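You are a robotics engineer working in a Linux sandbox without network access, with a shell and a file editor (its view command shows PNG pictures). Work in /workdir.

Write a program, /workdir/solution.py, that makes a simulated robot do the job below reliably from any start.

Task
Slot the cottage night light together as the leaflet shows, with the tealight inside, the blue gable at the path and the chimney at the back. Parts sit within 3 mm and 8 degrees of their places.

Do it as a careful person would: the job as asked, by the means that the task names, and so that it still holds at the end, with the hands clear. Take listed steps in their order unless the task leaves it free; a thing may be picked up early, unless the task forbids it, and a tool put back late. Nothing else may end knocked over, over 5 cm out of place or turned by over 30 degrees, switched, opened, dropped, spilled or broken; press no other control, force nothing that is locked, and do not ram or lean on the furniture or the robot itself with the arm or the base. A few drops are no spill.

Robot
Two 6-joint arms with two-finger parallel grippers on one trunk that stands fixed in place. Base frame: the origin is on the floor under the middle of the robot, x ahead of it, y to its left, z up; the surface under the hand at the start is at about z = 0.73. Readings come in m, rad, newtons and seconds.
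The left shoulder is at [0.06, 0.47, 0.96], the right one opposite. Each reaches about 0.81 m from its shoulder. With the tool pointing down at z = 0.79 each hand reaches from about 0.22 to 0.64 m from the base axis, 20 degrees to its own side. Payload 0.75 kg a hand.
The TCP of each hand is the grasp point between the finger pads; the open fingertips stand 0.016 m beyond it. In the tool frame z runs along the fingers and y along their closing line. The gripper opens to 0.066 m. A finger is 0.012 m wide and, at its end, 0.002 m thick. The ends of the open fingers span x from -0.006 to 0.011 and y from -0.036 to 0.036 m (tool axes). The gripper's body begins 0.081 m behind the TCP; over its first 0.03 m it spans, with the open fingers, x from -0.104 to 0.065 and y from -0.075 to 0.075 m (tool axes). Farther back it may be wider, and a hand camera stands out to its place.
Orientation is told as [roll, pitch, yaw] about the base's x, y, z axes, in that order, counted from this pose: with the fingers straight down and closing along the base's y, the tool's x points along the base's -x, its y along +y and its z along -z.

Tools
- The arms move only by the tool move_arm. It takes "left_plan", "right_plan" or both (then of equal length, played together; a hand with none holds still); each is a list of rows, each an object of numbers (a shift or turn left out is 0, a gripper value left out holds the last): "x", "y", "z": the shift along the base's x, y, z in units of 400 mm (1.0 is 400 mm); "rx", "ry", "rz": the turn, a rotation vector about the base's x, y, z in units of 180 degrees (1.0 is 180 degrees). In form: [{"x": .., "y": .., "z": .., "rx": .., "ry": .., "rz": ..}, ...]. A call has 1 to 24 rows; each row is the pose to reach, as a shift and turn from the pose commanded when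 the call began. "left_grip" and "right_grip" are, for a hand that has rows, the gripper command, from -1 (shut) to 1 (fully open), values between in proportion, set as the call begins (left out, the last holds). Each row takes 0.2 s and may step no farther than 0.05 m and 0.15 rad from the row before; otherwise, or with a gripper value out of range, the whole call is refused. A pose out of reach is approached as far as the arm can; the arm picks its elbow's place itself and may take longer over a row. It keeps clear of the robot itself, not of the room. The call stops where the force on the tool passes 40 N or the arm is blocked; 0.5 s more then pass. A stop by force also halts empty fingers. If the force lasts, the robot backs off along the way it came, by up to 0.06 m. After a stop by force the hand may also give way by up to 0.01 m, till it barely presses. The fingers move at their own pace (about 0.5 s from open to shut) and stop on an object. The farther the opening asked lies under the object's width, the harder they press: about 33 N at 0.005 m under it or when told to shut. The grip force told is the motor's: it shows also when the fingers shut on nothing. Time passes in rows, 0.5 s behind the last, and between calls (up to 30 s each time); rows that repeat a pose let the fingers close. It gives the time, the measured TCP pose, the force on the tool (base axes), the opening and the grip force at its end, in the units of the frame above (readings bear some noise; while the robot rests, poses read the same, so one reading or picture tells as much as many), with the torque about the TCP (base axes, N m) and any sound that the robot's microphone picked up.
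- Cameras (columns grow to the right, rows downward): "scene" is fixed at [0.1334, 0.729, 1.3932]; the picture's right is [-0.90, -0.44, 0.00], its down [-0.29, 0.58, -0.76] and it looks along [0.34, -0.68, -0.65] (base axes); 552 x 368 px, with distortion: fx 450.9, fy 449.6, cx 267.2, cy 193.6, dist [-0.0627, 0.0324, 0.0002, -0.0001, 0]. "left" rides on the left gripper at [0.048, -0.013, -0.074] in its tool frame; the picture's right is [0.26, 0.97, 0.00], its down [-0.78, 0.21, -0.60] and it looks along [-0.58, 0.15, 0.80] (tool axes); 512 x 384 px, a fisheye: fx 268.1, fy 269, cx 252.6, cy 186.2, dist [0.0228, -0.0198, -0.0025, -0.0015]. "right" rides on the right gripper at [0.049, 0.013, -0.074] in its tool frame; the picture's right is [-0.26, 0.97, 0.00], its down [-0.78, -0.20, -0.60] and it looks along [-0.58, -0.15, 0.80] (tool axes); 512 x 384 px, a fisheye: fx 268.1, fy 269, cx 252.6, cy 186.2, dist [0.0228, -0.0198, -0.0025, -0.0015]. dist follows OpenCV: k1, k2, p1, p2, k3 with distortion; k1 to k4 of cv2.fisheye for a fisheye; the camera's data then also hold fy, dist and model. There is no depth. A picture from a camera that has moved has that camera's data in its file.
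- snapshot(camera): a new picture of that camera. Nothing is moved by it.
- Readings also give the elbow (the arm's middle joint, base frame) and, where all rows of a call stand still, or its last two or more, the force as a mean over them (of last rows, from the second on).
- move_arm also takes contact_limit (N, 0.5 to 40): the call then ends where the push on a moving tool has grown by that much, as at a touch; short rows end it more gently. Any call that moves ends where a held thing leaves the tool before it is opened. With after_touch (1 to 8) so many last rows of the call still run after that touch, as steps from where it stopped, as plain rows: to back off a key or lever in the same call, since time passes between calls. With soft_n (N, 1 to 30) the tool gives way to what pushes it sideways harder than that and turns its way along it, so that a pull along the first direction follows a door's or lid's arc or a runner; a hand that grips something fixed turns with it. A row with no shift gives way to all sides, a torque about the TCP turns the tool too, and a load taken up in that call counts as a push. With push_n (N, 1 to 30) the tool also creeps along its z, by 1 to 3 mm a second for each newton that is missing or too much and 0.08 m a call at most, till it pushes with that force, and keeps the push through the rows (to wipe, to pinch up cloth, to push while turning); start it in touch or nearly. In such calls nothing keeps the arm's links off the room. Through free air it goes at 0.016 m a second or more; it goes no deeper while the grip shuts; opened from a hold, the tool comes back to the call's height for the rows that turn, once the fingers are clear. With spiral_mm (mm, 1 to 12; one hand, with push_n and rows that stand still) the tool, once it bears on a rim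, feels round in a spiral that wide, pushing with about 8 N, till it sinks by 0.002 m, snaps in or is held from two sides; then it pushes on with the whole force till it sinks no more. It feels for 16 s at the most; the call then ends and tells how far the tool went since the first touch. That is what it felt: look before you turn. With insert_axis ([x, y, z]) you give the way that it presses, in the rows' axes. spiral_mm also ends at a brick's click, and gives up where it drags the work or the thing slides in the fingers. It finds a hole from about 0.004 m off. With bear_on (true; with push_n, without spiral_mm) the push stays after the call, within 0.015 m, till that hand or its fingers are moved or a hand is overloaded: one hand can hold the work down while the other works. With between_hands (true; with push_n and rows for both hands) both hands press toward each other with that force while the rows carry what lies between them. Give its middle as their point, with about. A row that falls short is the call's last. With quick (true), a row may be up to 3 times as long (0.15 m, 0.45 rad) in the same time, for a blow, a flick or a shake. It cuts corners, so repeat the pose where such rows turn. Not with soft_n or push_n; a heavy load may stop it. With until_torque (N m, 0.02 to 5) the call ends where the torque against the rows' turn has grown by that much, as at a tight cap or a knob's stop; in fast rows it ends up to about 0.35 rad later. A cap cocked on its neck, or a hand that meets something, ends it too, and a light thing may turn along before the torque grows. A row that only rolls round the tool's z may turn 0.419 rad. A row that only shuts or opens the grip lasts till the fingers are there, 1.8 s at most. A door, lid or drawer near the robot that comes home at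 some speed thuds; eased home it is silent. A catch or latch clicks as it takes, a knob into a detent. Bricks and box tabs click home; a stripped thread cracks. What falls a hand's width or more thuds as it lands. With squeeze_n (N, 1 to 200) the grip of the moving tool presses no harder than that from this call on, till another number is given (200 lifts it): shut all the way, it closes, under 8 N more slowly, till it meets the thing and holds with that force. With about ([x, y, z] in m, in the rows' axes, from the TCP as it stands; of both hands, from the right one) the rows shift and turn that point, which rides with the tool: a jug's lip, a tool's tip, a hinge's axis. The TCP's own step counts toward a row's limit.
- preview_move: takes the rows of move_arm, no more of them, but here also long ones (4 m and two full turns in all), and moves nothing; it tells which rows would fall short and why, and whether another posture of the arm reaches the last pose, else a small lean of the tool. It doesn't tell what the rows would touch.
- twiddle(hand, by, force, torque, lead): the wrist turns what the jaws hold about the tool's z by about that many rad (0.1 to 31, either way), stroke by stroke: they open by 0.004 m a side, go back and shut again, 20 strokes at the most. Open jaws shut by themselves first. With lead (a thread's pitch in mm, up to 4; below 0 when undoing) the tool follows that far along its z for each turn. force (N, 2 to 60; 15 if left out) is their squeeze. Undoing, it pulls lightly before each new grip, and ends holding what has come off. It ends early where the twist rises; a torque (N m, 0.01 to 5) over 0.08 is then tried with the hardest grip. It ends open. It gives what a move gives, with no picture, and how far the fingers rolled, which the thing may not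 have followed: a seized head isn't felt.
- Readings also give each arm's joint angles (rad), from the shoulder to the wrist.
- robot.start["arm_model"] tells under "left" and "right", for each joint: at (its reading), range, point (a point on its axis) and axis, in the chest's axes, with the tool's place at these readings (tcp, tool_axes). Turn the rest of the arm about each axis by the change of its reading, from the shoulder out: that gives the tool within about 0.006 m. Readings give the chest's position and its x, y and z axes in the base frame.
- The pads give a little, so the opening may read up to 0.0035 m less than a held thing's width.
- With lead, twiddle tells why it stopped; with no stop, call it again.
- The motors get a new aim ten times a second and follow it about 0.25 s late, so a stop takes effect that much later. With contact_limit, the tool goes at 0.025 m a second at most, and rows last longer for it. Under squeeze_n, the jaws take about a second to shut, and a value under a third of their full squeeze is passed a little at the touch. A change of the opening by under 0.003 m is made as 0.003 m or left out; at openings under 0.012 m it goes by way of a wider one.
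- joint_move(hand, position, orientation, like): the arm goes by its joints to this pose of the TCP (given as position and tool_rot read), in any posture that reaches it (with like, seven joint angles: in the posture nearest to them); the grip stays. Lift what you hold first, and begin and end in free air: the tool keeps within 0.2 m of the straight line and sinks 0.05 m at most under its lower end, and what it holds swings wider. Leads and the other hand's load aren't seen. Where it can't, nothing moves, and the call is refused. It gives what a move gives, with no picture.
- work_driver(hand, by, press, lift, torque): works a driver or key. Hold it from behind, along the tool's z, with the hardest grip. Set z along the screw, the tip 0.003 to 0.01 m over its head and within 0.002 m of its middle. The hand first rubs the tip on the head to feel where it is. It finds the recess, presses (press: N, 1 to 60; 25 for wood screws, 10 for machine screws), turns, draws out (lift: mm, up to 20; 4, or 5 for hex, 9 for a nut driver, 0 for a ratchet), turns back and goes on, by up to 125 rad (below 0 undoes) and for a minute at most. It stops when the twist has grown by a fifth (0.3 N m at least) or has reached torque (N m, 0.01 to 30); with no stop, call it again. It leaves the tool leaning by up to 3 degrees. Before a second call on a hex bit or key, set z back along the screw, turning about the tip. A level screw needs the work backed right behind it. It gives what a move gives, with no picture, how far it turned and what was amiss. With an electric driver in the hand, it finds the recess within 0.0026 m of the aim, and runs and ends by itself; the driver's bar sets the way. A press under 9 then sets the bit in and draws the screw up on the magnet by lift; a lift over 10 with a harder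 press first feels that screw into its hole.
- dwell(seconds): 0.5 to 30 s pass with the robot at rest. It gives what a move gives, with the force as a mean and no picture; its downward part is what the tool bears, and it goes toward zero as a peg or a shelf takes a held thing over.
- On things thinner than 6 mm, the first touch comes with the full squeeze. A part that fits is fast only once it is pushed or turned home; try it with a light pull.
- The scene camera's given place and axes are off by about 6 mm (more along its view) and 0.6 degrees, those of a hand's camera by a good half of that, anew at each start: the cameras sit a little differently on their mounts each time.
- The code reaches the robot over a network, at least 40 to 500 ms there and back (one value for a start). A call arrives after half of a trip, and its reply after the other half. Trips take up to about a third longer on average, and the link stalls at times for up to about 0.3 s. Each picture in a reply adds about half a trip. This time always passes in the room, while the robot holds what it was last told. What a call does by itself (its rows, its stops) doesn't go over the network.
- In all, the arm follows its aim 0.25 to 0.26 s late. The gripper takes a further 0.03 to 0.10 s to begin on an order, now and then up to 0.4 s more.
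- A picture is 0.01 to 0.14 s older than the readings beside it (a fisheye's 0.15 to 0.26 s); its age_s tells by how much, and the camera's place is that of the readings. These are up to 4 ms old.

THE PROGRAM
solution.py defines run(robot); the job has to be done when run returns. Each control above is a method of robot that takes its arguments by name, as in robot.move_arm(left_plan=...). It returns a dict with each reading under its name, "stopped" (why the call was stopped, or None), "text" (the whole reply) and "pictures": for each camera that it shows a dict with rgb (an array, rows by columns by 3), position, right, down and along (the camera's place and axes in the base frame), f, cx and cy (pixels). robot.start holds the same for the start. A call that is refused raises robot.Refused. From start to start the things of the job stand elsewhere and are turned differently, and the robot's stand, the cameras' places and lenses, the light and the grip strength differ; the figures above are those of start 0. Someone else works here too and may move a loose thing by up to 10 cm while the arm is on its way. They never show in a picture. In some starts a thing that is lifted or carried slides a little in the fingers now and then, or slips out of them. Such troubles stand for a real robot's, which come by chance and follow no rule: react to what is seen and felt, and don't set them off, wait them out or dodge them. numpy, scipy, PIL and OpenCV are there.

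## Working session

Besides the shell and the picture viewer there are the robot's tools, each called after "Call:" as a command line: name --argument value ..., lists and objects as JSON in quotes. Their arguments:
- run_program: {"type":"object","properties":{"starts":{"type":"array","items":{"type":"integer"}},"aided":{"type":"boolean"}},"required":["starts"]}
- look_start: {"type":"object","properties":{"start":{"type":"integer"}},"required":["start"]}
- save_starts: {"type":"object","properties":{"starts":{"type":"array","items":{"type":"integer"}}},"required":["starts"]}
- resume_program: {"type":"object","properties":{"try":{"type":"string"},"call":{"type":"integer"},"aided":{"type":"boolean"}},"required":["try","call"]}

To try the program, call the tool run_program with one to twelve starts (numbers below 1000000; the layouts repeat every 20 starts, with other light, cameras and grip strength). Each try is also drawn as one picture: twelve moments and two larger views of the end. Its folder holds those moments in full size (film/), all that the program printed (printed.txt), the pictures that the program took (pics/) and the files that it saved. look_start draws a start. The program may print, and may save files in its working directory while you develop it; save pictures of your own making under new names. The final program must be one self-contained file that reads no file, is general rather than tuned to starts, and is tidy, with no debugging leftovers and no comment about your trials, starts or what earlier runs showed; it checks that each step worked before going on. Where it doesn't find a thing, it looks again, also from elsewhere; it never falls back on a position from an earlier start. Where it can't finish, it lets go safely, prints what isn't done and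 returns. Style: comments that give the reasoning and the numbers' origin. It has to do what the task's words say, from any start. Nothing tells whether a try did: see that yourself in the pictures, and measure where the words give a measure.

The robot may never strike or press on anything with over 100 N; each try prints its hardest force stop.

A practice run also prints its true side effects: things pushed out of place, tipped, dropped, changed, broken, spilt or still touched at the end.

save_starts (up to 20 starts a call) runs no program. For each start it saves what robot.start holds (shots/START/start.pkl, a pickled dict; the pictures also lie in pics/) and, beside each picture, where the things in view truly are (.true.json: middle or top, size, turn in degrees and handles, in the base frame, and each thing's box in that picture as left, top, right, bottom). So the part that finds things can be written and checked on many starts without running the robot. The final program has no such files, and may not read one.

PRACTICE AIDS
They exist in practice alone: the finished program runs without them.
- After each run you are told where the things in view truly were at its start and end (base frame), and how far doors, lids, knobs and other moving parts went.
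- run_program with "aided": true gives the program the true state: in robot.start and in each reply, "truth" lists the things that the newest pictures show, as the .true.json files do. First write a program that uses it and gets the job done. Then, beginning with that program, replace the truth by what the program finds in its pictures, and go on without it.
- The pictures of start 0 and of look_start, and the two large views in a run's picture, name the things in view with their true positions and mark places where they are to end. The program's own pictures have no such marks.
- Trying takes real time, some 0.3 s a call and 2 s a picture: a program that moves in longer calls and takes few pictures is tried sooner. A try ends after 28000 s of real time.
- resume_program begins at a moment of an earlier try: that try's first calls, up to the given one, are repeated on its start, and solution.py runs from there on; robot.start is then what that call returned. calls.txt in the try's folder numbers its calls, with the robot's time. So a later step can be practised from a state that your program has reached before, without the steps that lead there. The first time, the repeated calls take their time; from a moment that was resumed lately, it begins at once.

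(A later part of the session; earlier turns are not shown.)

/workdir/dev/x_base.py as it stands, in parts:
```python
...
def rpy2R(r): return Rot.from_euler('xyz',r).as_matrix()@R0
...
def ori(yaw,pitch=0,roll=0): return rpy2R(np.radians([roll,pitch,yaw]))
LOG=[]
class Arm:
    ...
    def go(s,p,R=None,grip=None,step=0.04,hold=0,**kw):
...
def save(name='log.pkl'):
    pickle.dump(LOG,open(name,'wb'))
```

```bash
cd /workdir; cat >> dev/x_base.py <<'EOF'
def truth(robot,o=None):
    return (o or robot.start)['truth']
def ik(h,p,R):
    s=1 if h=='left' else -1
    w=np.array(p)-0.1997*R[:,2]-[0.06,0.47*s,0.96]
    return np.linalg.norm(w)
def settle(A,p,R,n=2,**kw):
    p=np.array(p,float)
    o=A.go(p,R,**kw)
    for i in range(n):
        e=p-np.array(o[A.h+'_position']); er=R@rpy2R(o[A.h+'_tool_rot']).T
        o=A.go(A.p+e*0.8,Rot.from_rotvec(0.8*Rot.from_matrix(er).as_rotvec()).as_matrix()@A.R)
    return o
def snap(A,tag,cam=None):
    o=A.r.snapshot(camera=cam or A.h); LOG.append((tag,o,A.last)); return o
EOF
cat dev/x_base.py > solution.py; cat >> solution.py <<'EOF'
def run(robot):
    L=Arm(robot,'left'); Rr=Arm(robot,'right')
    T=truth(robot); 
    if isinstance(T,dict): T=T['things']
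    print(T[:2])
    # right arm looks at the leaflet's right half and its own parts
    L.go([0.35,0.33,0.98],ori(0))
    for p,yaw in (([0.58,-0.10,0.95],15),([0.58,-0.10,0.87],15),([0.56,-0.05,0.90],20),([0.57,-0.12,0.82],15)):
        Rr.go(p,ori(yaw,-35),hold=2); snap(Rr,'leaf')
    Rr.go([0.5,-0.2,0.92],ori(0))
    for t in T:
        if t['name'] in('cottage roof','chimney pot','snowman figure','battery tealight'):
            c=np.array(t['centre'])
            for yaw,pit,dz in ((0,0,0.085),(70,0,0.085),(-60,0,0.085),(20,25,0.09)):
                R=ori(yaw,pit); p=c+[0,0,dz]-0.03*(Rot.from_euler('z',yaw,degrees=True).apply([1,0,0]))*(1 if pit==0 else -0.5)
                if ik('right',p,R)>0.595: continue
                Rr.go(p,R,hold=2); snap(Rr,t['name'])
            Rr.go(c*[1,1,0]+[0,0,0.88],ori(0))
    # observer pose of the right camera
    Rr.go([0.36,-0.15,0.95],ori(0))
    Rr.go([0.36,-0.02,0.93],ori(90,-50))
    for t in T:
        if t['name'] in('door gable','side wall panel','tabbed tree half','picket fence') and t['centre'][1]>0.33:
            c=np.array(t['centre']); top=t['foot_top_z'][1]; R=ori(t['yaw']+0)
            g=np.r_[c[:2],top-0.003]
            settle(L,g+[0,0,0.06],R,grip=0.1); snap(L,'pre '+t['name'])
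            settle(L,g,R); snap(L,'at '+t['name'])
            L.go(L.p,grip=-1,hold=4); snap(L,'grip '+t['name'])
            back=L.p.copy(); bR=L.R
            L.go(L.p+[0,0,0.03],step=0.01); L.go(L.p+[0,0,0.10]); snap(L,'lift '+t['name'])
            L.go([0.36,0.10,0.97],ori(0),hold=2); snap(L,'air '+t['name']); snap(Rr,'show '+t['name'])
            L.go([0.36,0.10,0.97],ori(-30),hold=2); snap(Rr,'show '+t['name'])
            L.go([0.30,0.52,0.90],ori(0)); L.go([0.30+0.06*len(LOG)/100,0.55,0.80],ori(0)); L.go(L.p,grip=0.1,hold=3); L.go([0.32,0.5,0.92])
    save()
EOF
```

```text
(no output)
```

Call:
run_program --starts '[0]' --aided true

```text
start 0: the program ran to its end; ended at 166 s after 132 calls; force stops 0; side effects: none; picture: runs/004_start0/film.png
truly, at the start (base frame, m): cottage base middle [0.483, -0.01, 0.738], turned -95.0 degrees; door gable middle [0.476, 0.388, 0.783], turned -78.0 degrees; side wall panel middle [0.41, 0.374, 0.76], turned -78.0 degrees; tabbed tree half middle [0.348, 0.36, 0.769], turned -78.0 degrees; picket fence middle [0.288, 0.348, 0.753], turned -78.0 degrees; window gable middle [0.501, 0.27, 0.783], turned -78.0 degrees; side wall panel middle [0.435, 0.256, 0.76], turned -78.0 degrees; tabbed tree half middle [0.373, 0.243, 0.769], turned -78.0 degrees; picket fence middle [0.313, 0.23, 0.753], turned -78.0 degrees; pointed tree half middle [0.443, -0.36, 0.769], turned -91.0 degrees; pointed tree half middle [0.508, -0.361, 0.769], turned -91.0 degrees; battery tealight middle [0.464, -0.259, 0.762], turned -98.0 degrees; cottage roof middle [0.583, -0.396, 0.772], turned -73.0 degrees; chimney pot middle [0.596, -0.224, 0.743], turned 88.0 degrees; snowman figure middle [0.432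, -0.471, 0.755], turned -146.0 degrees; roof board middle [0.415, -0.284, 0.736], turned -91.0 degrees
truly, at the end (base frame, m): cottage base middle [0.483, -0.01, 0.738], turned -95.0 degrees; door gable middle [0.319, 0.492, 0.732], turned 0.0 degrees; side wall panel middle [0.301, 0.579, 0.732], turned 1.0 degrees; tabbed tree half middle [0.32, 0.577, 0.736], turned 3.0 degrees; picket fence middle [0.347, 0.521, 0.736], turned 29.0 degrees; window gable middle [0.501, 0.273, 0.783], turned -78.0 degrees; side wall panel middle [0.434, 0.259, 0.76], turned -78.0 degrees; tabbed tree half middle [0.371, 0.245, 0.769], turned -78.0 degrees; picket fence middle [0.312, 0.232, 0.753], turned -78.0 degrees; pointed tree half middle [0.443, -0.36, 0.769], turned -91.0 degrees; pointed tree half middle [0.508, -0.361, 0.769], turned -91.0 degrees; battery tealight middle [0.464, -0.259, 0.762], turned -98.0 degrees; cottage roof middle [0.583, -0.396, 0.772], turned -73.0 degrees; chimney pot middle [0.596, -0.224, 0.743], turned 88.0 degrees; wall board middle [0.392, 0.311, 0.736], turned -78.0 degrees; roof board middle [0.415, -0.284, 0.736], turned -91.0 degrees
.11 -0.06] F [-8.3, 10.4, -3.7] op 0.0028 None []
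left t 134.8 cmd [0.36 0.1  0.97] err mm [-2.3  1.2  1.3] deg [-0.4   0.56  0.21] F [-8.2, 9.0, -2.5] op 0.0028 None []
left t 137.7 cmd [0.3  0.52 0.9 ] err mm [-2.5 -0.9  6. ] deg [-0.92 -0.    0.29] F [6.1, 1.2, 2.2] op 0.0028 None []
left t 138.9 cmd [0.3234 0.55   0.8   ] err mm [-4.3 -1.5  8.4] deg [-0.97 -0.    0.17] F [-2.8, -0.2, 3.4] op 0.0028 None []
left t 140.9 cmd [0.3234 0.55   0.8   ] err mm [-3.7 -1.1  7.6] deg [-0.97 -0.23  0.23] F [-1.4, 0.1, -1.5] op 0.0357 None []
left t 142.3 cmd [0.32 0.5  0.92] err mm [-5.5 -0.4 -0.5] deg [-1.32  0.57  0.12] F [0.0, 0.6, -6.6] op 0.0357 None []
left t 144.9 cmd [0.288 0.348 0.828] err mm [-2.2  1.9  8.4] deg [-0.67  1.2   0.3 ] F [-1.3, 0.6, 3.5] op 0.0357 None []
left t 145.8 cmd [0.2898 0.3465 0.8213] err mm [-0.4  0.8  9.1] deg [-1.01  1.27  0.2 ] F [2.1, -0.1, 4.8] op 0.0357 None []
left t 146.5 cmd [0.2886 0.347  0.8194] err mm [0.7 0.6 9.2] deg [-0.97  1.2   0.29] F [1.9, 0.0, 4.1] op 0.0357 None []
left t 147.7 cmd [0.288 0.348 0.768] err mm [-0.3 -0.1  9. ] deg [-0.76  0.83 -0.04] F [2.8, -1.1, 3.7] op 0.0357 None []
left t 148.4 cmd [0.2882 0.3481 0.7608] err mm [0.5 0.7 9.2] deg [-1.12  1.14  0.27] F [1.8, -0.5, 4.3] op 0.0357 None []
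left t 149.2 cmd [0.2877 0.3474 0.7592] err mm [0.6 0.4 8.8] deg [-1.04  1.16  0.23] F [2.0, -1.1, 4.5] op 0.0357 None []
left t 151.1 cmd [0.2877 0.3474 0.7592] err mm [-1.1  0.9  7.6] deg [-0.88  1.25  0.01] F [0.9, 0.4, 4.7] op 0.0032 None []
left t 152.6 cmd [0.2877 0.3474 0.7892] err mm [-6.1  4.   2.3] deg [-0.29  2.32  0.03] F [0.2, 0.3, -7.6] op 0.0032 None []
left t 153.8 cmd [0.2877 0.3474 0.8892] err mm [-3.9  3.3  0.2] deg [-0.18  2.34  0.15] F [-0.5, 0.0, -6.6] op 0.0032 None []
left t 156.9 cmd [0.36 0.1  0.97] err mm [-2.   2.2  1.3] deg [-0.23 -0.17 -0.06] F [-8.3, 10.4, -3.7] op 0.0032 None []
left t 158.9 cmd [0.36 0.1  0.97] err mm [-2.1  1.7  1.3] deg [-0.41  0.44  0.04] F [-8.2, 9.3, -4.0] op 0.0032 None []
left t 161.9 cmd [0.3  0.52 0.9 ] err mm [-0.8 -0.3  8. ] deg [-0.86 -0.11 -0.12] F [5.5, 2.0, 2.8] op 0.0032 None []
left t 163.1 cmd [0.3276 0.55   0.8   ] err mm [-1.8  1.4 12.8] deg [-0.8  -0.8  -0.01] F [-4.5, -1.7, 4.3] op 0.0032 None []
left t 164.7 cmd [0.3276 0.55   0.8   ] err mm [-3.   0.6  8. ] deg [-0.97 -0.29  0.11] F [-1.2, -0.4, 4.1] op 0.0364 None []
left t 166.0 cmd [0.32 0.5  0.92] err mm [-4.8  0.2  0.5] deg [-1.09  0.69  0.01] F [-0.4, -0.4, -5.5] op 0.0364 None []
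```

```bash
cd /workdir; cat > dev/mont.py <<'EOF'
import pickle,sys,numpy as np
from PIL import Image,ImageDraw
def mont(L,idx,out='v/a.png',s=1.5,cols=2,rot=True,crop=None):
    ims=[]
    for i in idx:
        im=Image.fromarray(list(L[i][1]['pictures'].values())[0]['rgb'])
        if rot: im=im.rotate(180)
        if crop: im=im.crop(crop)
        im=im.resize((int(im.width*s),int(im.height*s)),Image.LANCZOS); ImageDraw.Draw(im).text((5,5),f'{i} {L[i][0]}',fill=(255,0,255)); ims.append(im)
    w,h=ims[0].size; W=Image.new('RGB',(w*cols,h*((len(ims)+cols-1)//cols)))
    for k,im in enumerate(ims): W.paste(im,((k%cols)*w,(k//cols)*h))
    W.save(out)
EOF
python3 -c "
import sys; sys.path.insert(0,'dev')
from mont import *
L=pickle.load(open('runs/004_start0/log.pkl','rb'))
print([(i,l[0]) for i,l in enumerate(L)])
mont(L,[0,1,2,3],s=1.6)
mont(L,[i for i,l in enumerate(L) if l[0].startswith('show')],'v/b.png',s=1,cols=4)
"
```

```text
[(0, 'leaf'), (1, 'leaf'), (2, 'leaf'), (3, 'leaf'), (4, 'battery tealight'), (5, 'battery tealight'), (6, 'battery tealight'), (7, 'battery tealight'), (8, 'cottage roof'), (9, 'cottage roof'), (10, 'cottage roof'), (11, 'chimney pot'), (12, 'chimney pot'), (13, 'chimney pot'), (14, 'snowman figure'), (15, 'snowman figure'), (16, 'snowman figure'), (17, 'snowman figure'), (18, 'pre door gable'), (19, 'at door gable'), (20, 'grip door gable'), (21, 'lift door gable'), (22, 'air door gable'), (23, 'show door gable'), (24, 'show door gable'), (25, 'pre side wall panel'), (26, 'at side wall panel'), (27, 'grip side wall panel'), (28, 'lift side wall panel'), (29, 'air side wall panel'), (30, 'show side wall panel'), (31, 'show side wall panel'), (32, 'pre tabbed tree half'), (33, 'at tabbed tree half'), (34, 'grip tabbed tree half'), (35, 'lift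 tabbed tree half'), (36, 'air tabbed tree half'), (37, 'show tabbed tree half'), (38, 'show tabbed tree half'), (39, 'pre picket fence'), (40, 'at picket fence'), (41, 'grip picket fence'), (42, 'lift picket fence'), (43, 'air picket fence'), (44, 'show picket fence'), (45, 'show picket fence')]
```

View /workdir/v/a.png

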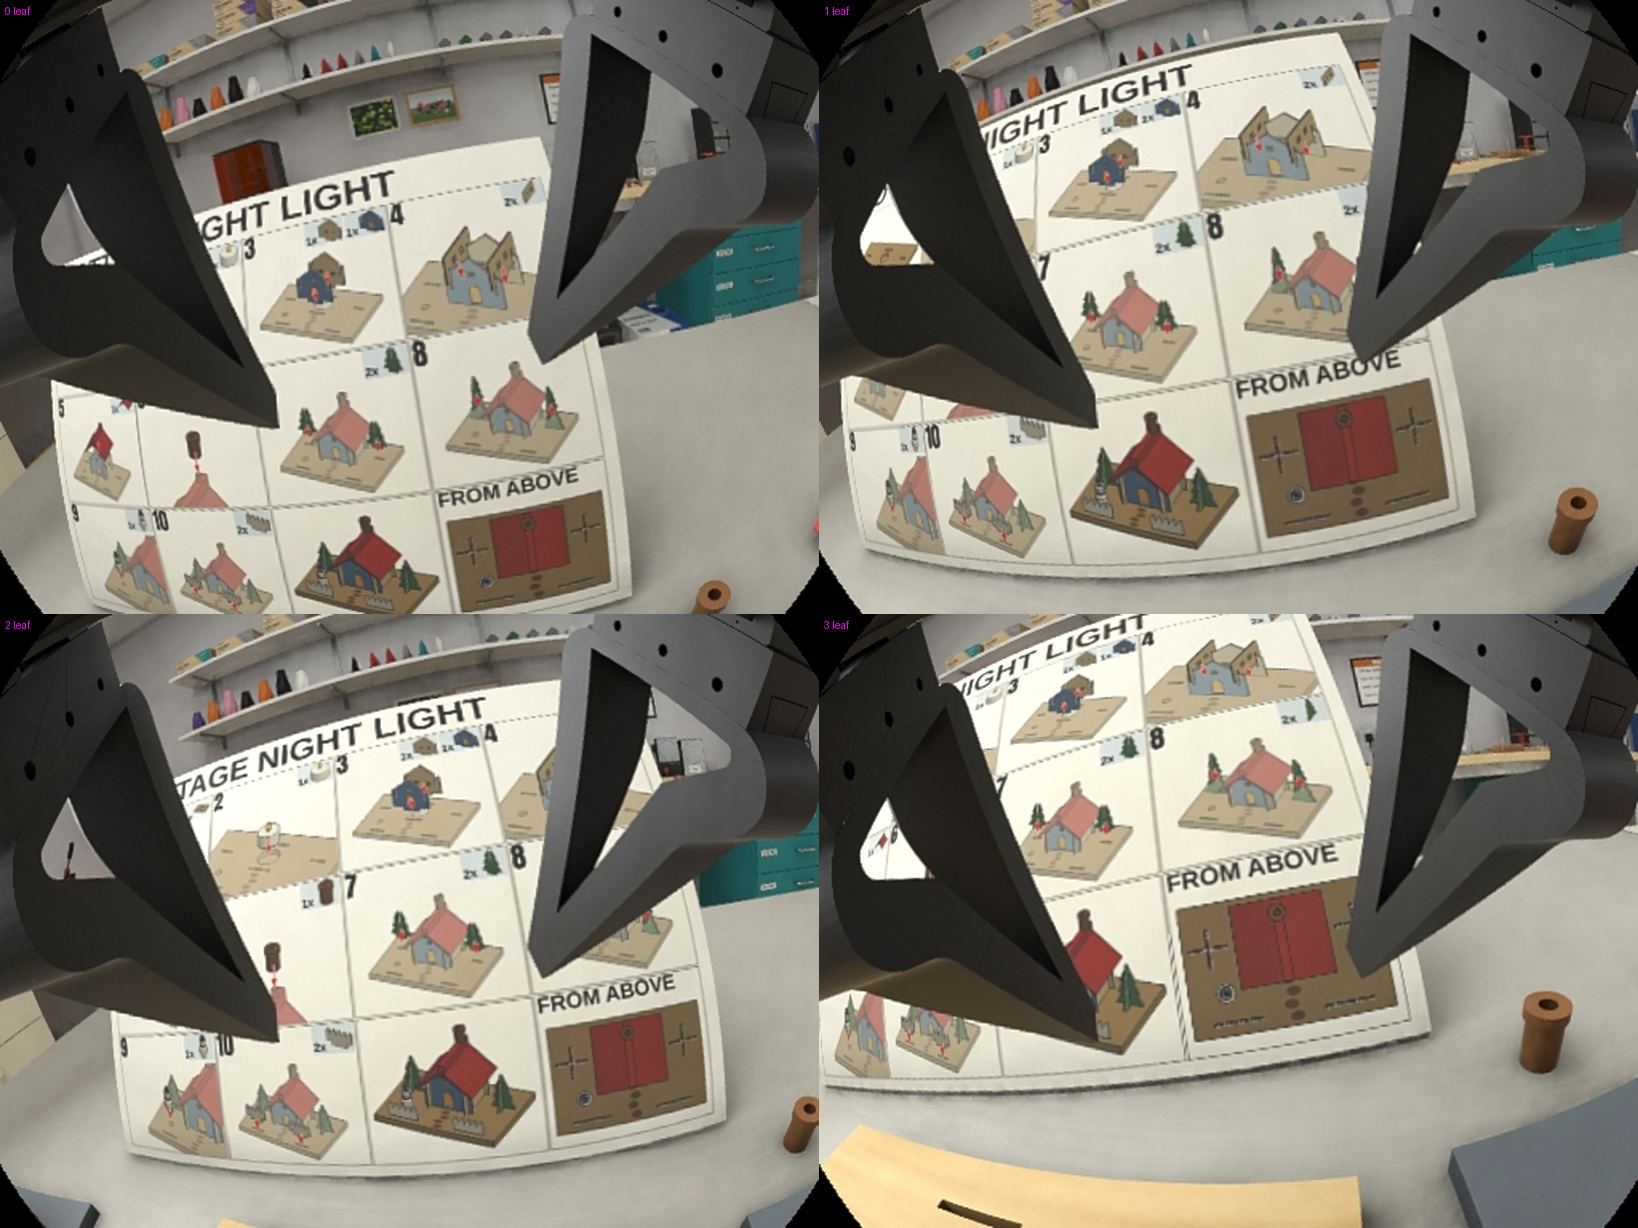

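View /workdir/v/b.png

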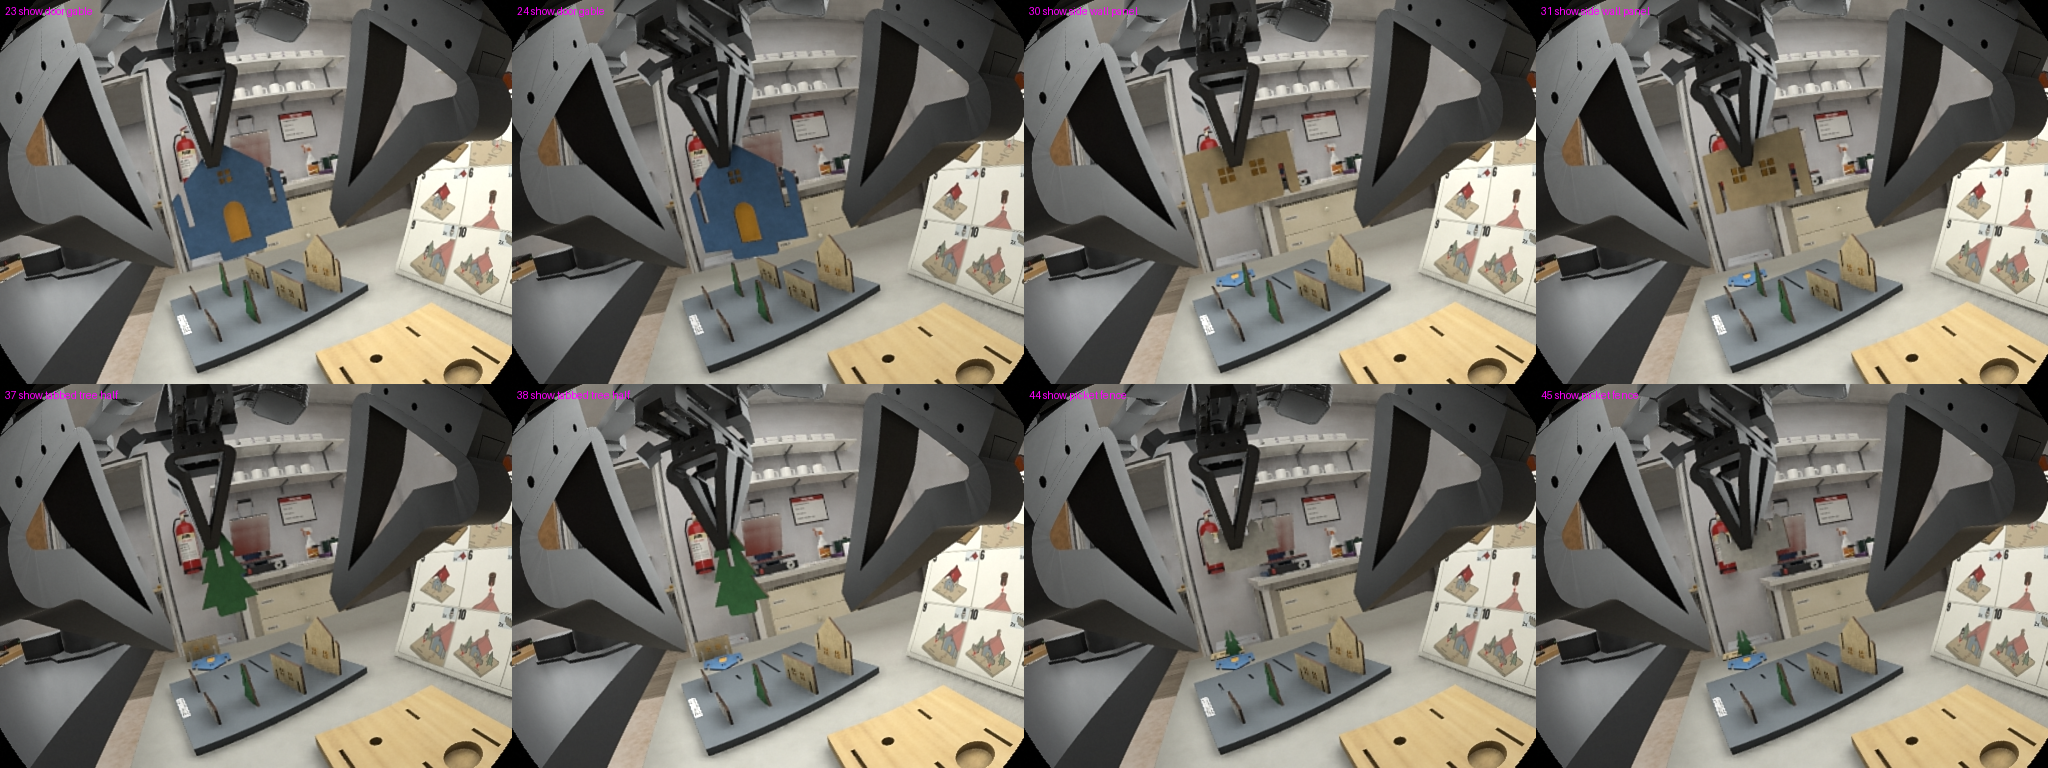

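```bash
cd /workdir; python3 -c "
import sys; sys.path.insert(0,'dev')
from mont import *
L=pickle.load(open('runs/004_start0/log.pkl','rb'))
mont(L,[4,6,8,9,10,11,14,15,17],s=1.2,cols=3)
mont(L,[18,20,21,25,27,28,32,34,35,39,41,42],'v/b.png',s=1.1,cols=3)
"
```

```text
(no output)
```

View /workdir/v/a.png

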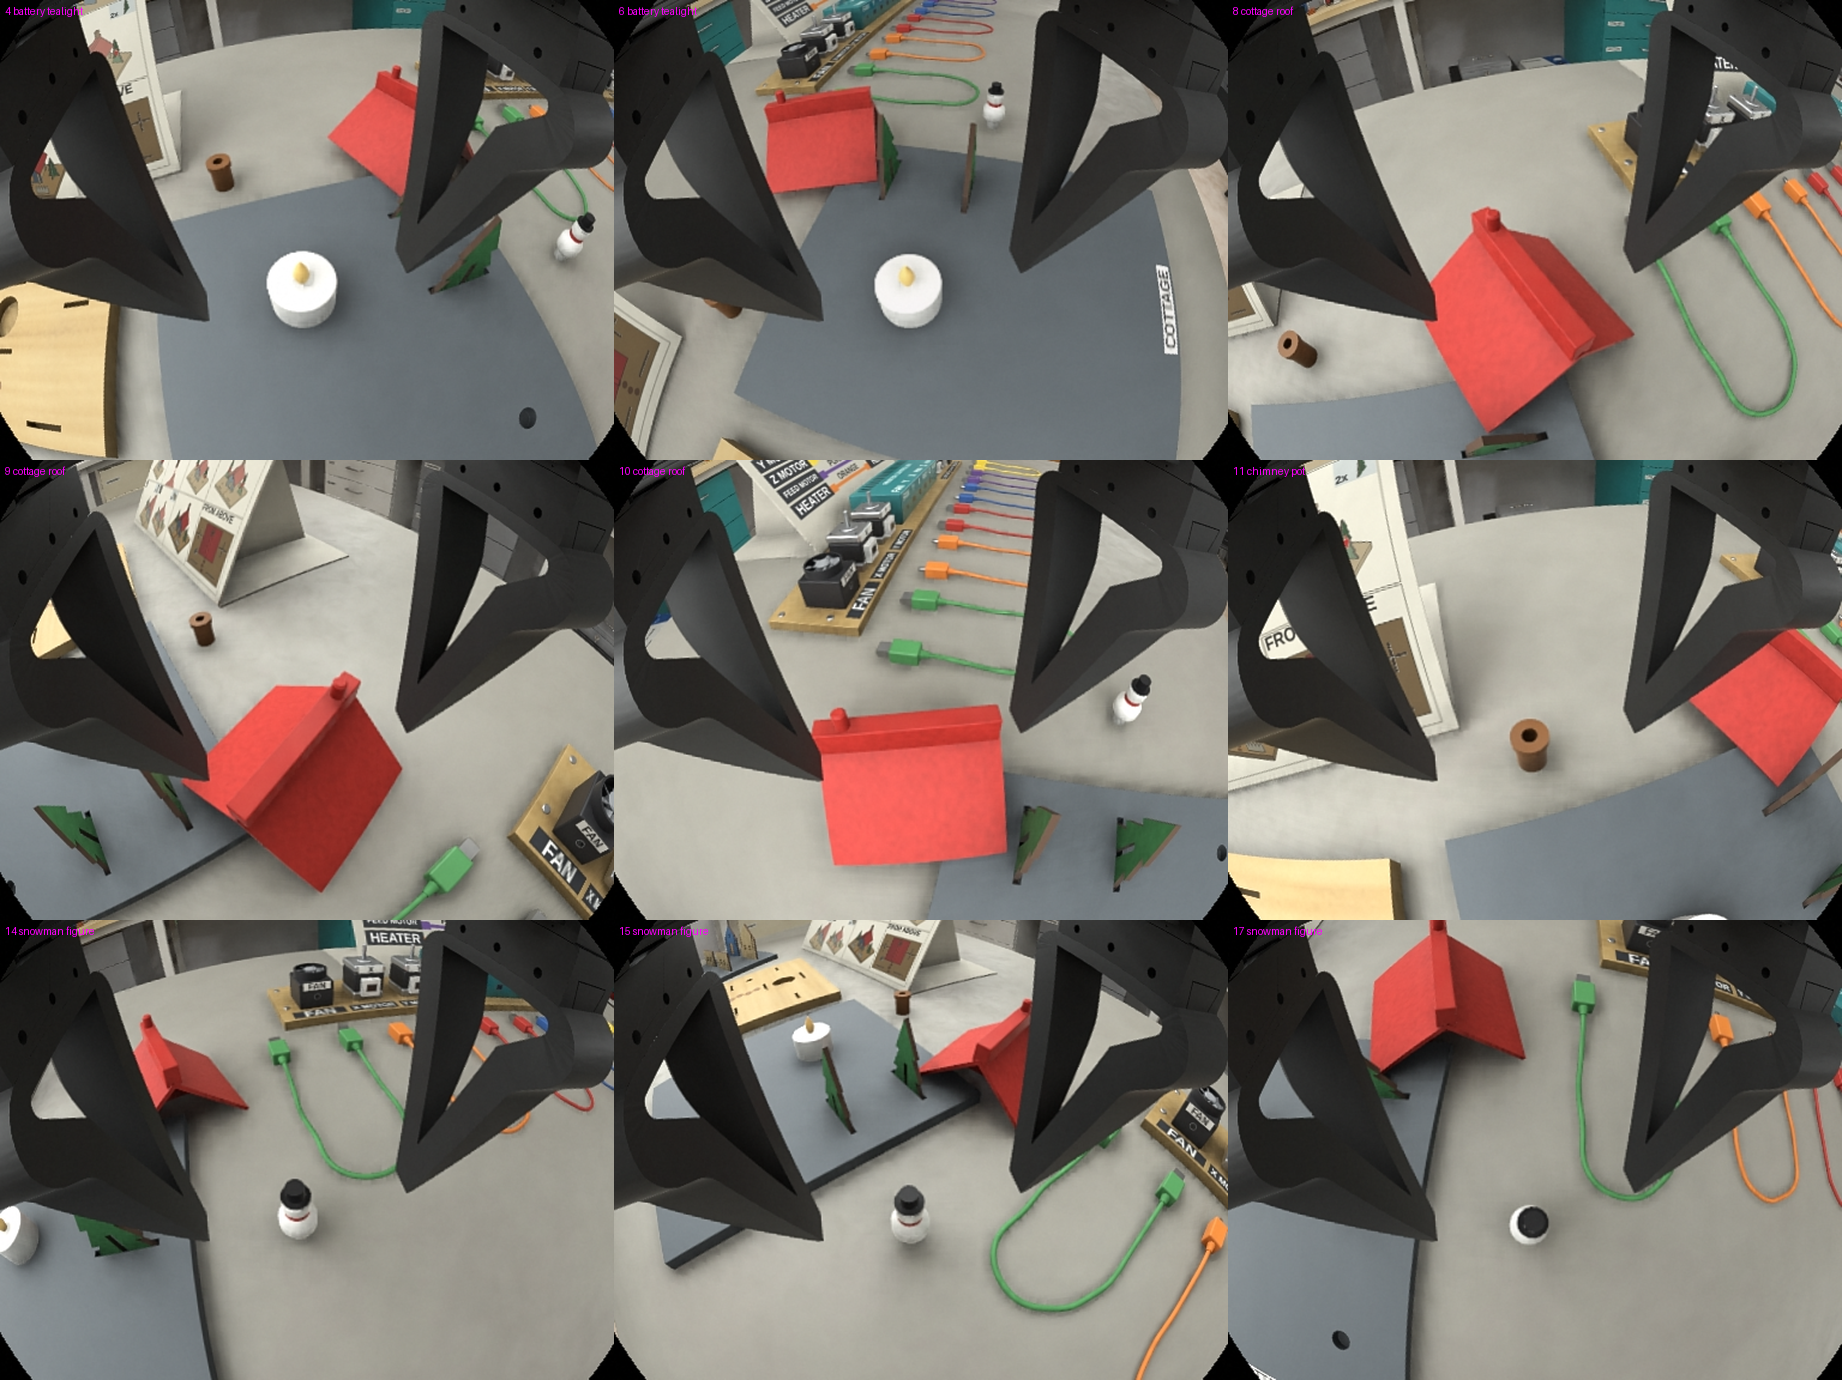

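View /workdir/v/b.png

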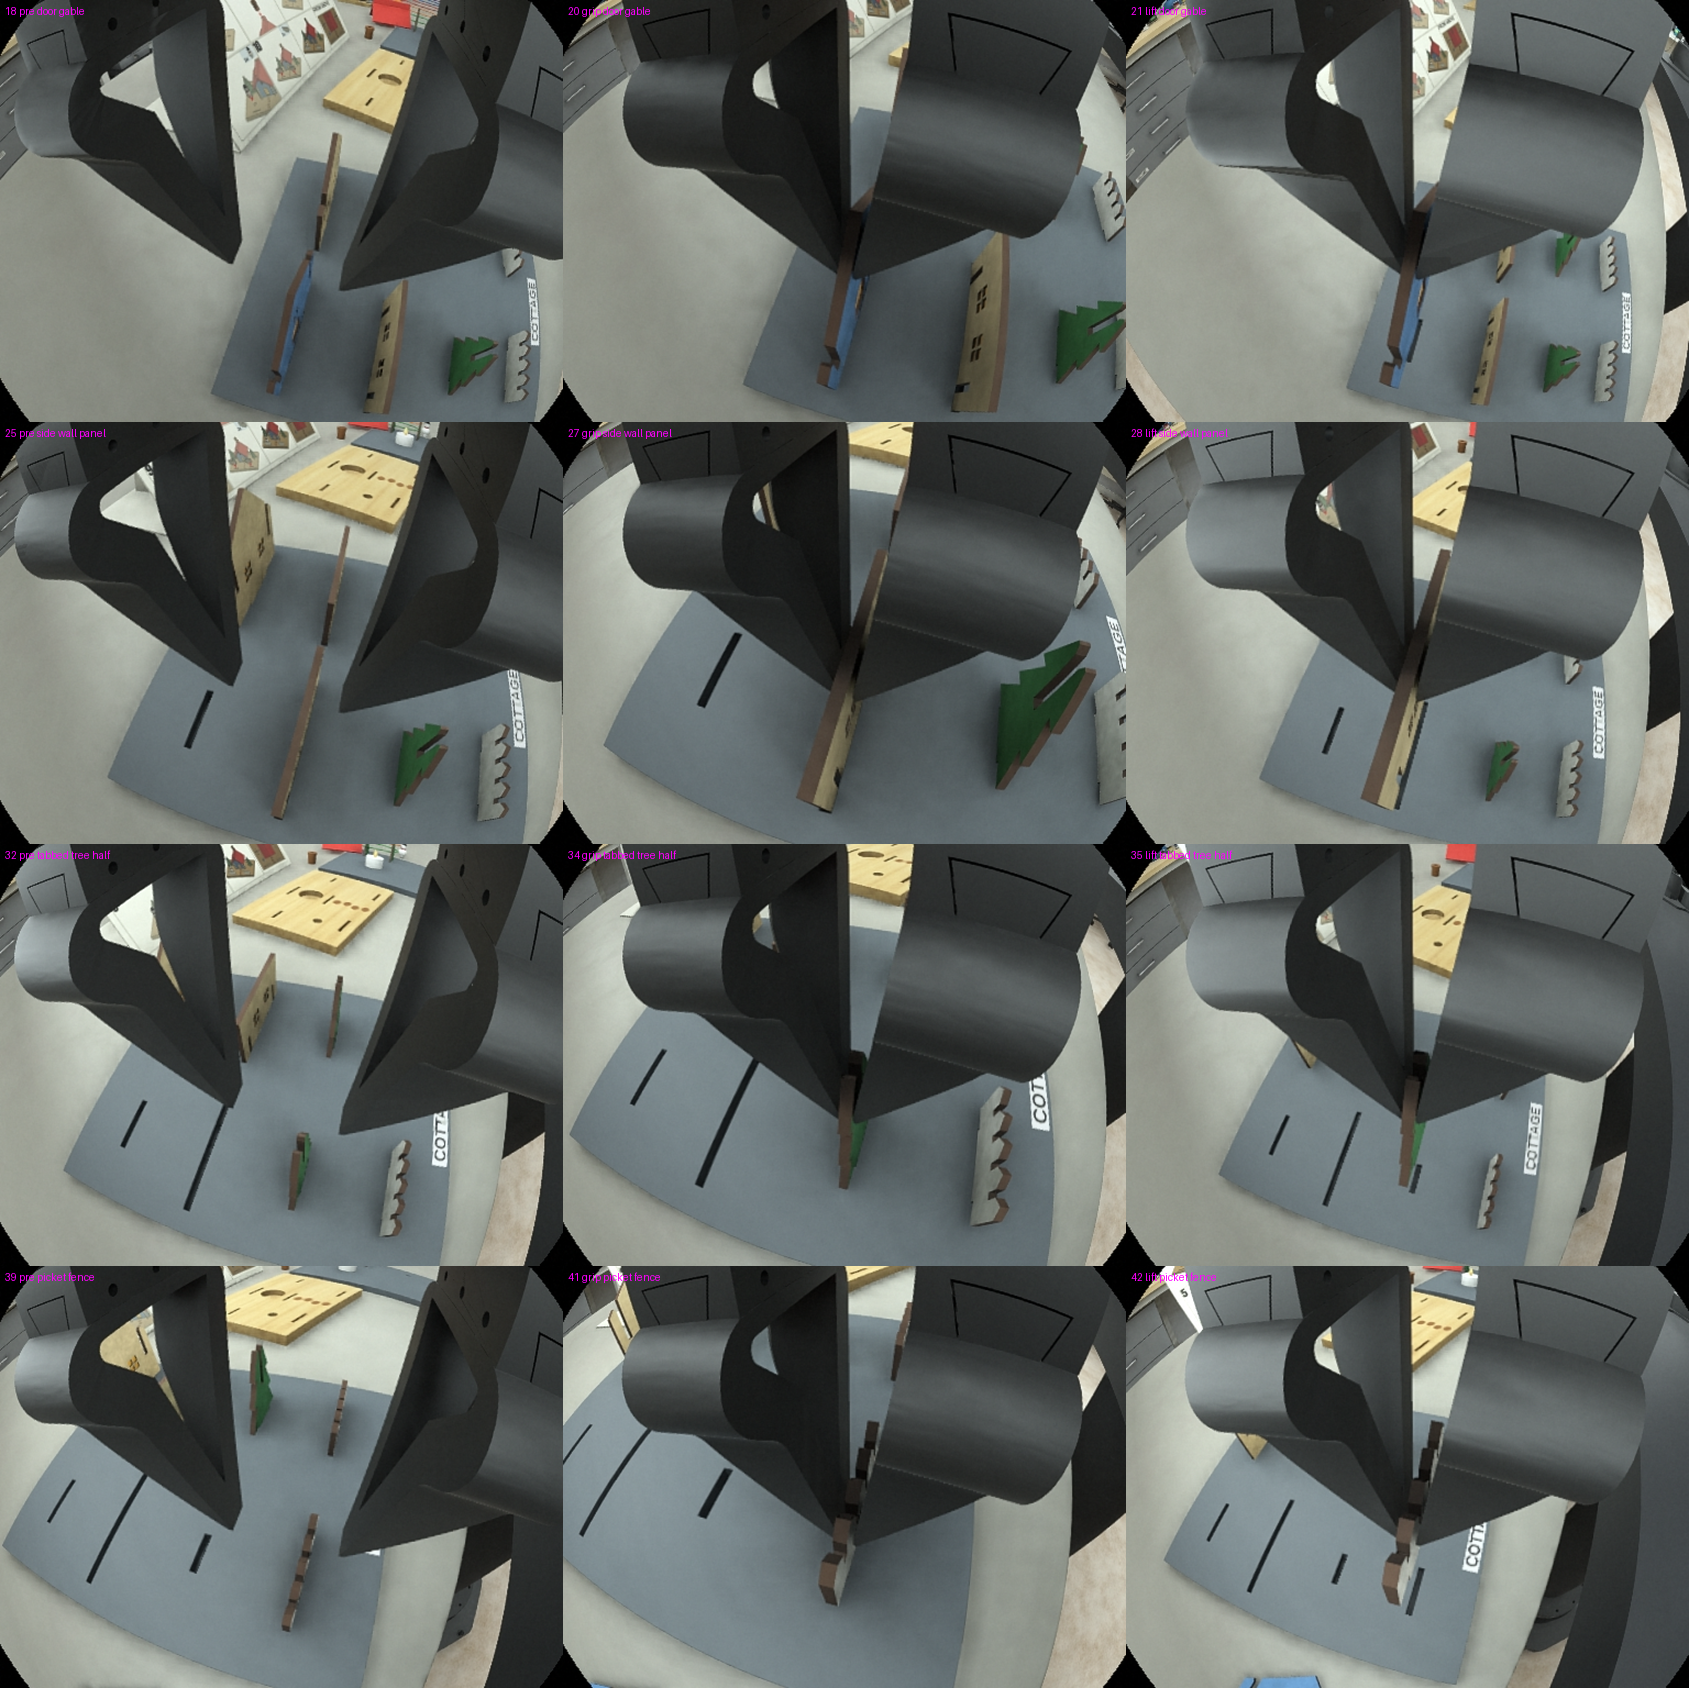

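```bash
cd /workdir; cat >> dev/x_base.py <<'EOF'
CAMP={'left':np.array([0.0485,-0.013,-0.074]),'right':np.array([0.0485,0.013,-0.074])}
def view(A,target,dist,yaw,pit,tag,off=0.3):
    # camera at dist from target; the target 'off' rad from the tool's z
    R=ori(yaw,pit); s=1 if A.h=='left' else -1
    d=np.array([-np.sin(off),0.1*s,np.cos(off)]); d/=np.linalg.norm(d)
    p=np.array(target)-R@d*dist-R@CAMP[A.h]
    if ik(A.h,p,R)>0.6 or p[2]<0.765: print('skip',tag,yaw,pit,p); return
    A.go(p,R,hold=2); return snap(A,tag)
def grab(A,g,R,op=0.1):
    settle(A,np.array(g)+[0,0,0.06],R,grip=op,n=1); settle(A,g,R)
    A.go(A.p,grip=-1,hold=4); A.go(A.p+[0,0,0.03],step=0.01); A.go(A.p+[0,0,0.08])
EOF
cat dev/x_base.py > solution.py; cat >> solution.py <<'EOF'
def run(robot):
    L=Arm(robot,'left'); Rr=Arm(robot,'right')
    T=truth(robot); 
    if isinstance(T,dict): T=T['things']
    B=np.array([0.483,-0.01,0.746])
    Rr.go([0.35,-0.35,0.95],ori(0))
    for yaw,pit,dist in ((0,0,0.24),(-45,0,0.2),(-90,0,0.2),(-45,-20,0.2),(0,-10,0.17)):
        view(L,B,dist,yaw,pit,'base')
    view(L,B+[-0.04,0.07,0],0.125,0,0,'base'); view(L,B+[0.0,0.0,0],0.125,-45,-10,'base')
    L.go([0.35,0.3,0.95],ori(0))
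    for yaw,pit,dist in ((0,0,0.24),(45,0,0.2),(90,0,0.2),(45,-20,0.2),(0,-10,0.17)):
        view(Rr,B,dist,yaw,pit,'base')
    view(Rr,B+[-0.02,-0.07,0],0.125,0,0,'base'); view(Rr,B+[0.0,0.0,0],0.125,45,-10,'base')
    Rr.go([0.35,-0.35,0.95],ori(0))
    spots={'door gable':[0.40,0.06],'side wall panel':[0.32,0.03],'tabbed tree half':[0.49,0.10],'picket fence':[0.34,0.12]}
    for t in T:
        if t['name'] in spots and t['centre'][1]>0.33:
            c=np.array(t['centre']); top=t['foot_top_z'][1]; R=ori(t['yaw']+0)
            grab(L,np.r_[c[:2],top-0.003],R)
            xy=spots[t['name']]
            R=ori(-90,0,-35)
            L.go(np.r_[xy,0.92],R); settle(L,np.r_[xy,0.746+0.004+t['size'][2]*0.8],R,n=1)
            L.go(L.p,grip=0.3,hold=3); L.go(np.r_[xy,0.9],ori(0),grip=1)
            o=snap(L,'dropped')
            TT=o['truth']; TT=TT['things'] if isinstance(TT,dict) else TT
            for u in TT:
                if u['name']==t['name'] and u['centre'][1]<0.2:
                    print(u)
                    for yaw,pit,dist in((0,10,0.15),(-50,10,0.14),(-30,0,0.2)): view(L,u['centre'],dist,yaw,pit,t['name'])
            L.go([0.35,0.25,0.95],ori(-40))
    # small steps
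    Rr.go([0.40,-0.10,0.85],ori(45))
    for ax in range(3):
        for sg in (1,-1,1):
            for k in range(8):
                Rr.go(Rr.p+np.eye(3)[ax]*0.002*sg); LOG.append(('step',Rr.last,(Rr.p.copy(),Rr.R.copy())))
    save()
EOF
```

```text
(no output)
```

Call:
run_program --starts '[0]' --aided true

```text
start 0: the program ran to its end; ended at 186 s after 172 calls; force stops 0; side effects: none; picture: runs/005_start0/film.png
truly, at the start (base frame, m): cottage base middle [0.483, -0.01, 0.738], turned -95.0 degrees; door gable middle [0.476, 0.388, 0.783], turned -78.0 degrees; side wall panel middle [0.41, 0.374, 0.76], turned -78.0 degrees; tabbed tree half middle [0.348, 0.36, 0.769], turned -78.0 degrees; picket fence middle [0.288, 0.348, 0.753], turned -78.0 degrees; window gable middle [0.501, 0.27, 0.783], turned -78.0 degrees; side wall panel middle [0.435, 0.256, 0.76], turned -78.0 degrees; tabbed tree half middle [0.373, 0.243, 0.769], turned -78.0 degrees; picket fence middle [0.313, 0.23, 0.753], turned -78.0 degrees; pointed tree half middle [0.443, -0.36, 0.769], turned -91.0 degrees; pointed tree half middle [0.508, -0.361, 0.769], turned -91.0 degrees; battery tealight middle [0.464, -0.259, 0.762], turned -98.0 degrees; cottage roof middle [0.583, -0.396, 0.772], turned -73.0 degrees; chimney pot middle [0.596, -0.224, 0.743], turned 88.0 degrees; snowman figure middle [0.432, -0.471, 0.755], turned -146.0 degrees; roof board middle [0.415, -0.284, 0.736], turned -91.0 degrees
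truly, at the end (base frame, m): cottage base middle [0.483, -0.01, 0.738], turned -95.0 degrees; door gable middle [0.41, 0.092, 0.747], turned -82.0 degrees; side wall panel middle [0.314, 0.045, 0.732], turned -85.0 degrees; tabbed tree half middle [0.496, 0.173, 0.732], turned -70.0 degrees; picket fence middle [0.333, 0.144, 0.738], turned -82.0 degrees; window gable middle [0.503, 0.272, 0.783], turned -78.0 degrees; side wall panel middle [0.435, 0.258, 0.76], turned -78.0 degrees; tabbed tree half middle [0.372, 0.244, 0.769], turned -78.0 degrees; picket fence middle [0.314, 0.231, 0.753], turned -78.0 degrees; pointed tree half middle [0.443, -0.36, 0.769], turned -91.0 degrees; pointed tree half middle [0.508, -0.361, 0.769], turned -91.0 degrees; battery tealight middle [0.464, -0.259, 0.762], turned -98.0 degrees; cottage roof middle [0.583, -0.396, 0.772], turned -73.0 degrees; chimney pot middle [0.596, -0.224, 0.743], turned 88.0 degrees; wall board middle [0.393, 0.31, 0.736], turned -78.0 degrees; roof board middle [0.415, -0.284, 0.736], turned -91.0 degrees
16 -0.084  0.86 ] err mm [-1.1 -3.5 -5.6] deg [0.04 0.77 0.03] F [-5.2, -4.4, -2.2] op 0.0661 None []
right t 172.0 cmd [ 0.416 -0.084  0.862] err mm [-0.8 -3.4 -6.9] deg [0.04 0.85 0.09] F [-4.5, -5.7, -2.7] op 0.0661 None []
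right t 172.8 cmd [ 0.416 -0.084  0.864] err mm [-1.1 -3.6 -7.8] deg [-0.16  0.97  0.09] F [-2.6, -4.0, -1.9] op 0.0661 None []
right t 173.6 cmd [ 0.416 -0.084  0.866] err mm [-1.6 -4.1 -9.5] deg [-0.28  1.09  0.09] F [-1.9, -2.7, -2.7] op 0.0661 None []
right t 174.3 cmd [ 0.416 -0.084  0.864] err mm [-1.3 -3.7 -6.9] deg [-0.16  1.05 -0.03] F [-3.3, -3.5, -1.0] op 0.0661 None []
right t 175.1 cmd [ 0.416 -0.084  0.862] err mm [-0.7 -2.9 -4.8] deg [ 0.    0.89 -0.03] F [2.2, 2.8, -0.2] op 0.0661 None []
right t 175.9 cmd [ 0.416 -0.084  0.86 ] err mm [-0.  -2.2 -2.8] deg [ 0.2   0.61 -0.02] F [1.7, 1.8, 1.3] op 0.0661 None []
right t 176.7 cmd [ 0.416 -0.084  0.858] err mm [ 0.6 -1.5 -1.1] deg [ 0.45  0.45 -0.02] F [2.8, 3.1, 1.7] op 0.0661 None []
right t 177.5 cmd [ 0.416 -0.084  0.856] err mm [ 0.7 -1.3  0.2] deg [ 0.57  0.41 -0.02] F [2.7, 3.5, 2.6] op 0.0661 None []
right t 178.3 cmd [ 0.416 -0.084  0.854] err mm [ 0.9 -1.   1.7] deg [ 0.61  0.36 -0.02] F [1.9, 1.9, 1.9] op 0.0661 None []
right t 179.1 cmd [ 0.416 -0.084  0.852] err mm [ 1.  -0.8  3.6] deg [ 0.77  0.2  -0.02] F [1.0, 0.1, 3.6] op 0.0661 None []
right t 179.8 cmd [ 0.416 -0.084  0.85 ] err mm [ 0.6 -1.2  3.4] deg [ 0.77  0.2  -0.02] F [1.0, 1.0, 3.5] op 0.0661 None []
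right t 180.6 cmd [ 0.416 -0.084  0.852] err mm [ 0.5 -1.3  1.2] deg [ 0.77  0.2  -0.02] F [-2.7, -4.0, 0.2] op 0.0661 None []
right t 181.4 cmd [ 0.416 -0.084  0.854] err mm [-0.2 -2.1 -1. ] deg [0.57 0.41 0.04] F [-2.7, -4.4, 0.3] op 0.0661 None []
right t 182.2 cmd [ 0.416 -0.084  0.856] err mm [-0.9 -2.7 -3.2] deg [ 0.28  0.61 -0.02] F [-4.7, -4.1, -0.1] op 0.0661 None []
right t 183.0 cmd [ 0.416 -0.084  0.858] err mm [-1.4 -3.2 -4.8] deg [0.08 0.81 0.03] F [-6.3, -7.2, -1.0] op 0.0661 None []
right t 183.8 cmd [ 0.416 -0.084  0.86 ] err mm [-1.3 -2.9 -5.3] deg [0.08 0.81 0.03] F [-5.2, -5.5, -1.6] op 0.0661 None []
right t 184.6 cmd [ 0.416 -0.084  0.862] err mm [-1.3 -3.1 -6.1] deg [-0.08  0.89 -0.03] F [-5.0, -5.1, -2.3] op 0.0661 None []
right t 185.4 cmd [ 0.416 -0.084  0.864] err mm [-1.5 -3.2 -7.7] deg [-0.08  0.89  0.15] F [-3.6, -5.8, -4.0] op 0.0661 None []
right t 186.2 cmd [ 0.416 -0.084  0.866] err mm [-2.  -3.4 -9.2] deg [-0.28  1.09  0.09] F [-3.1, -2.9, -2.9] op 0.0661 None []
```

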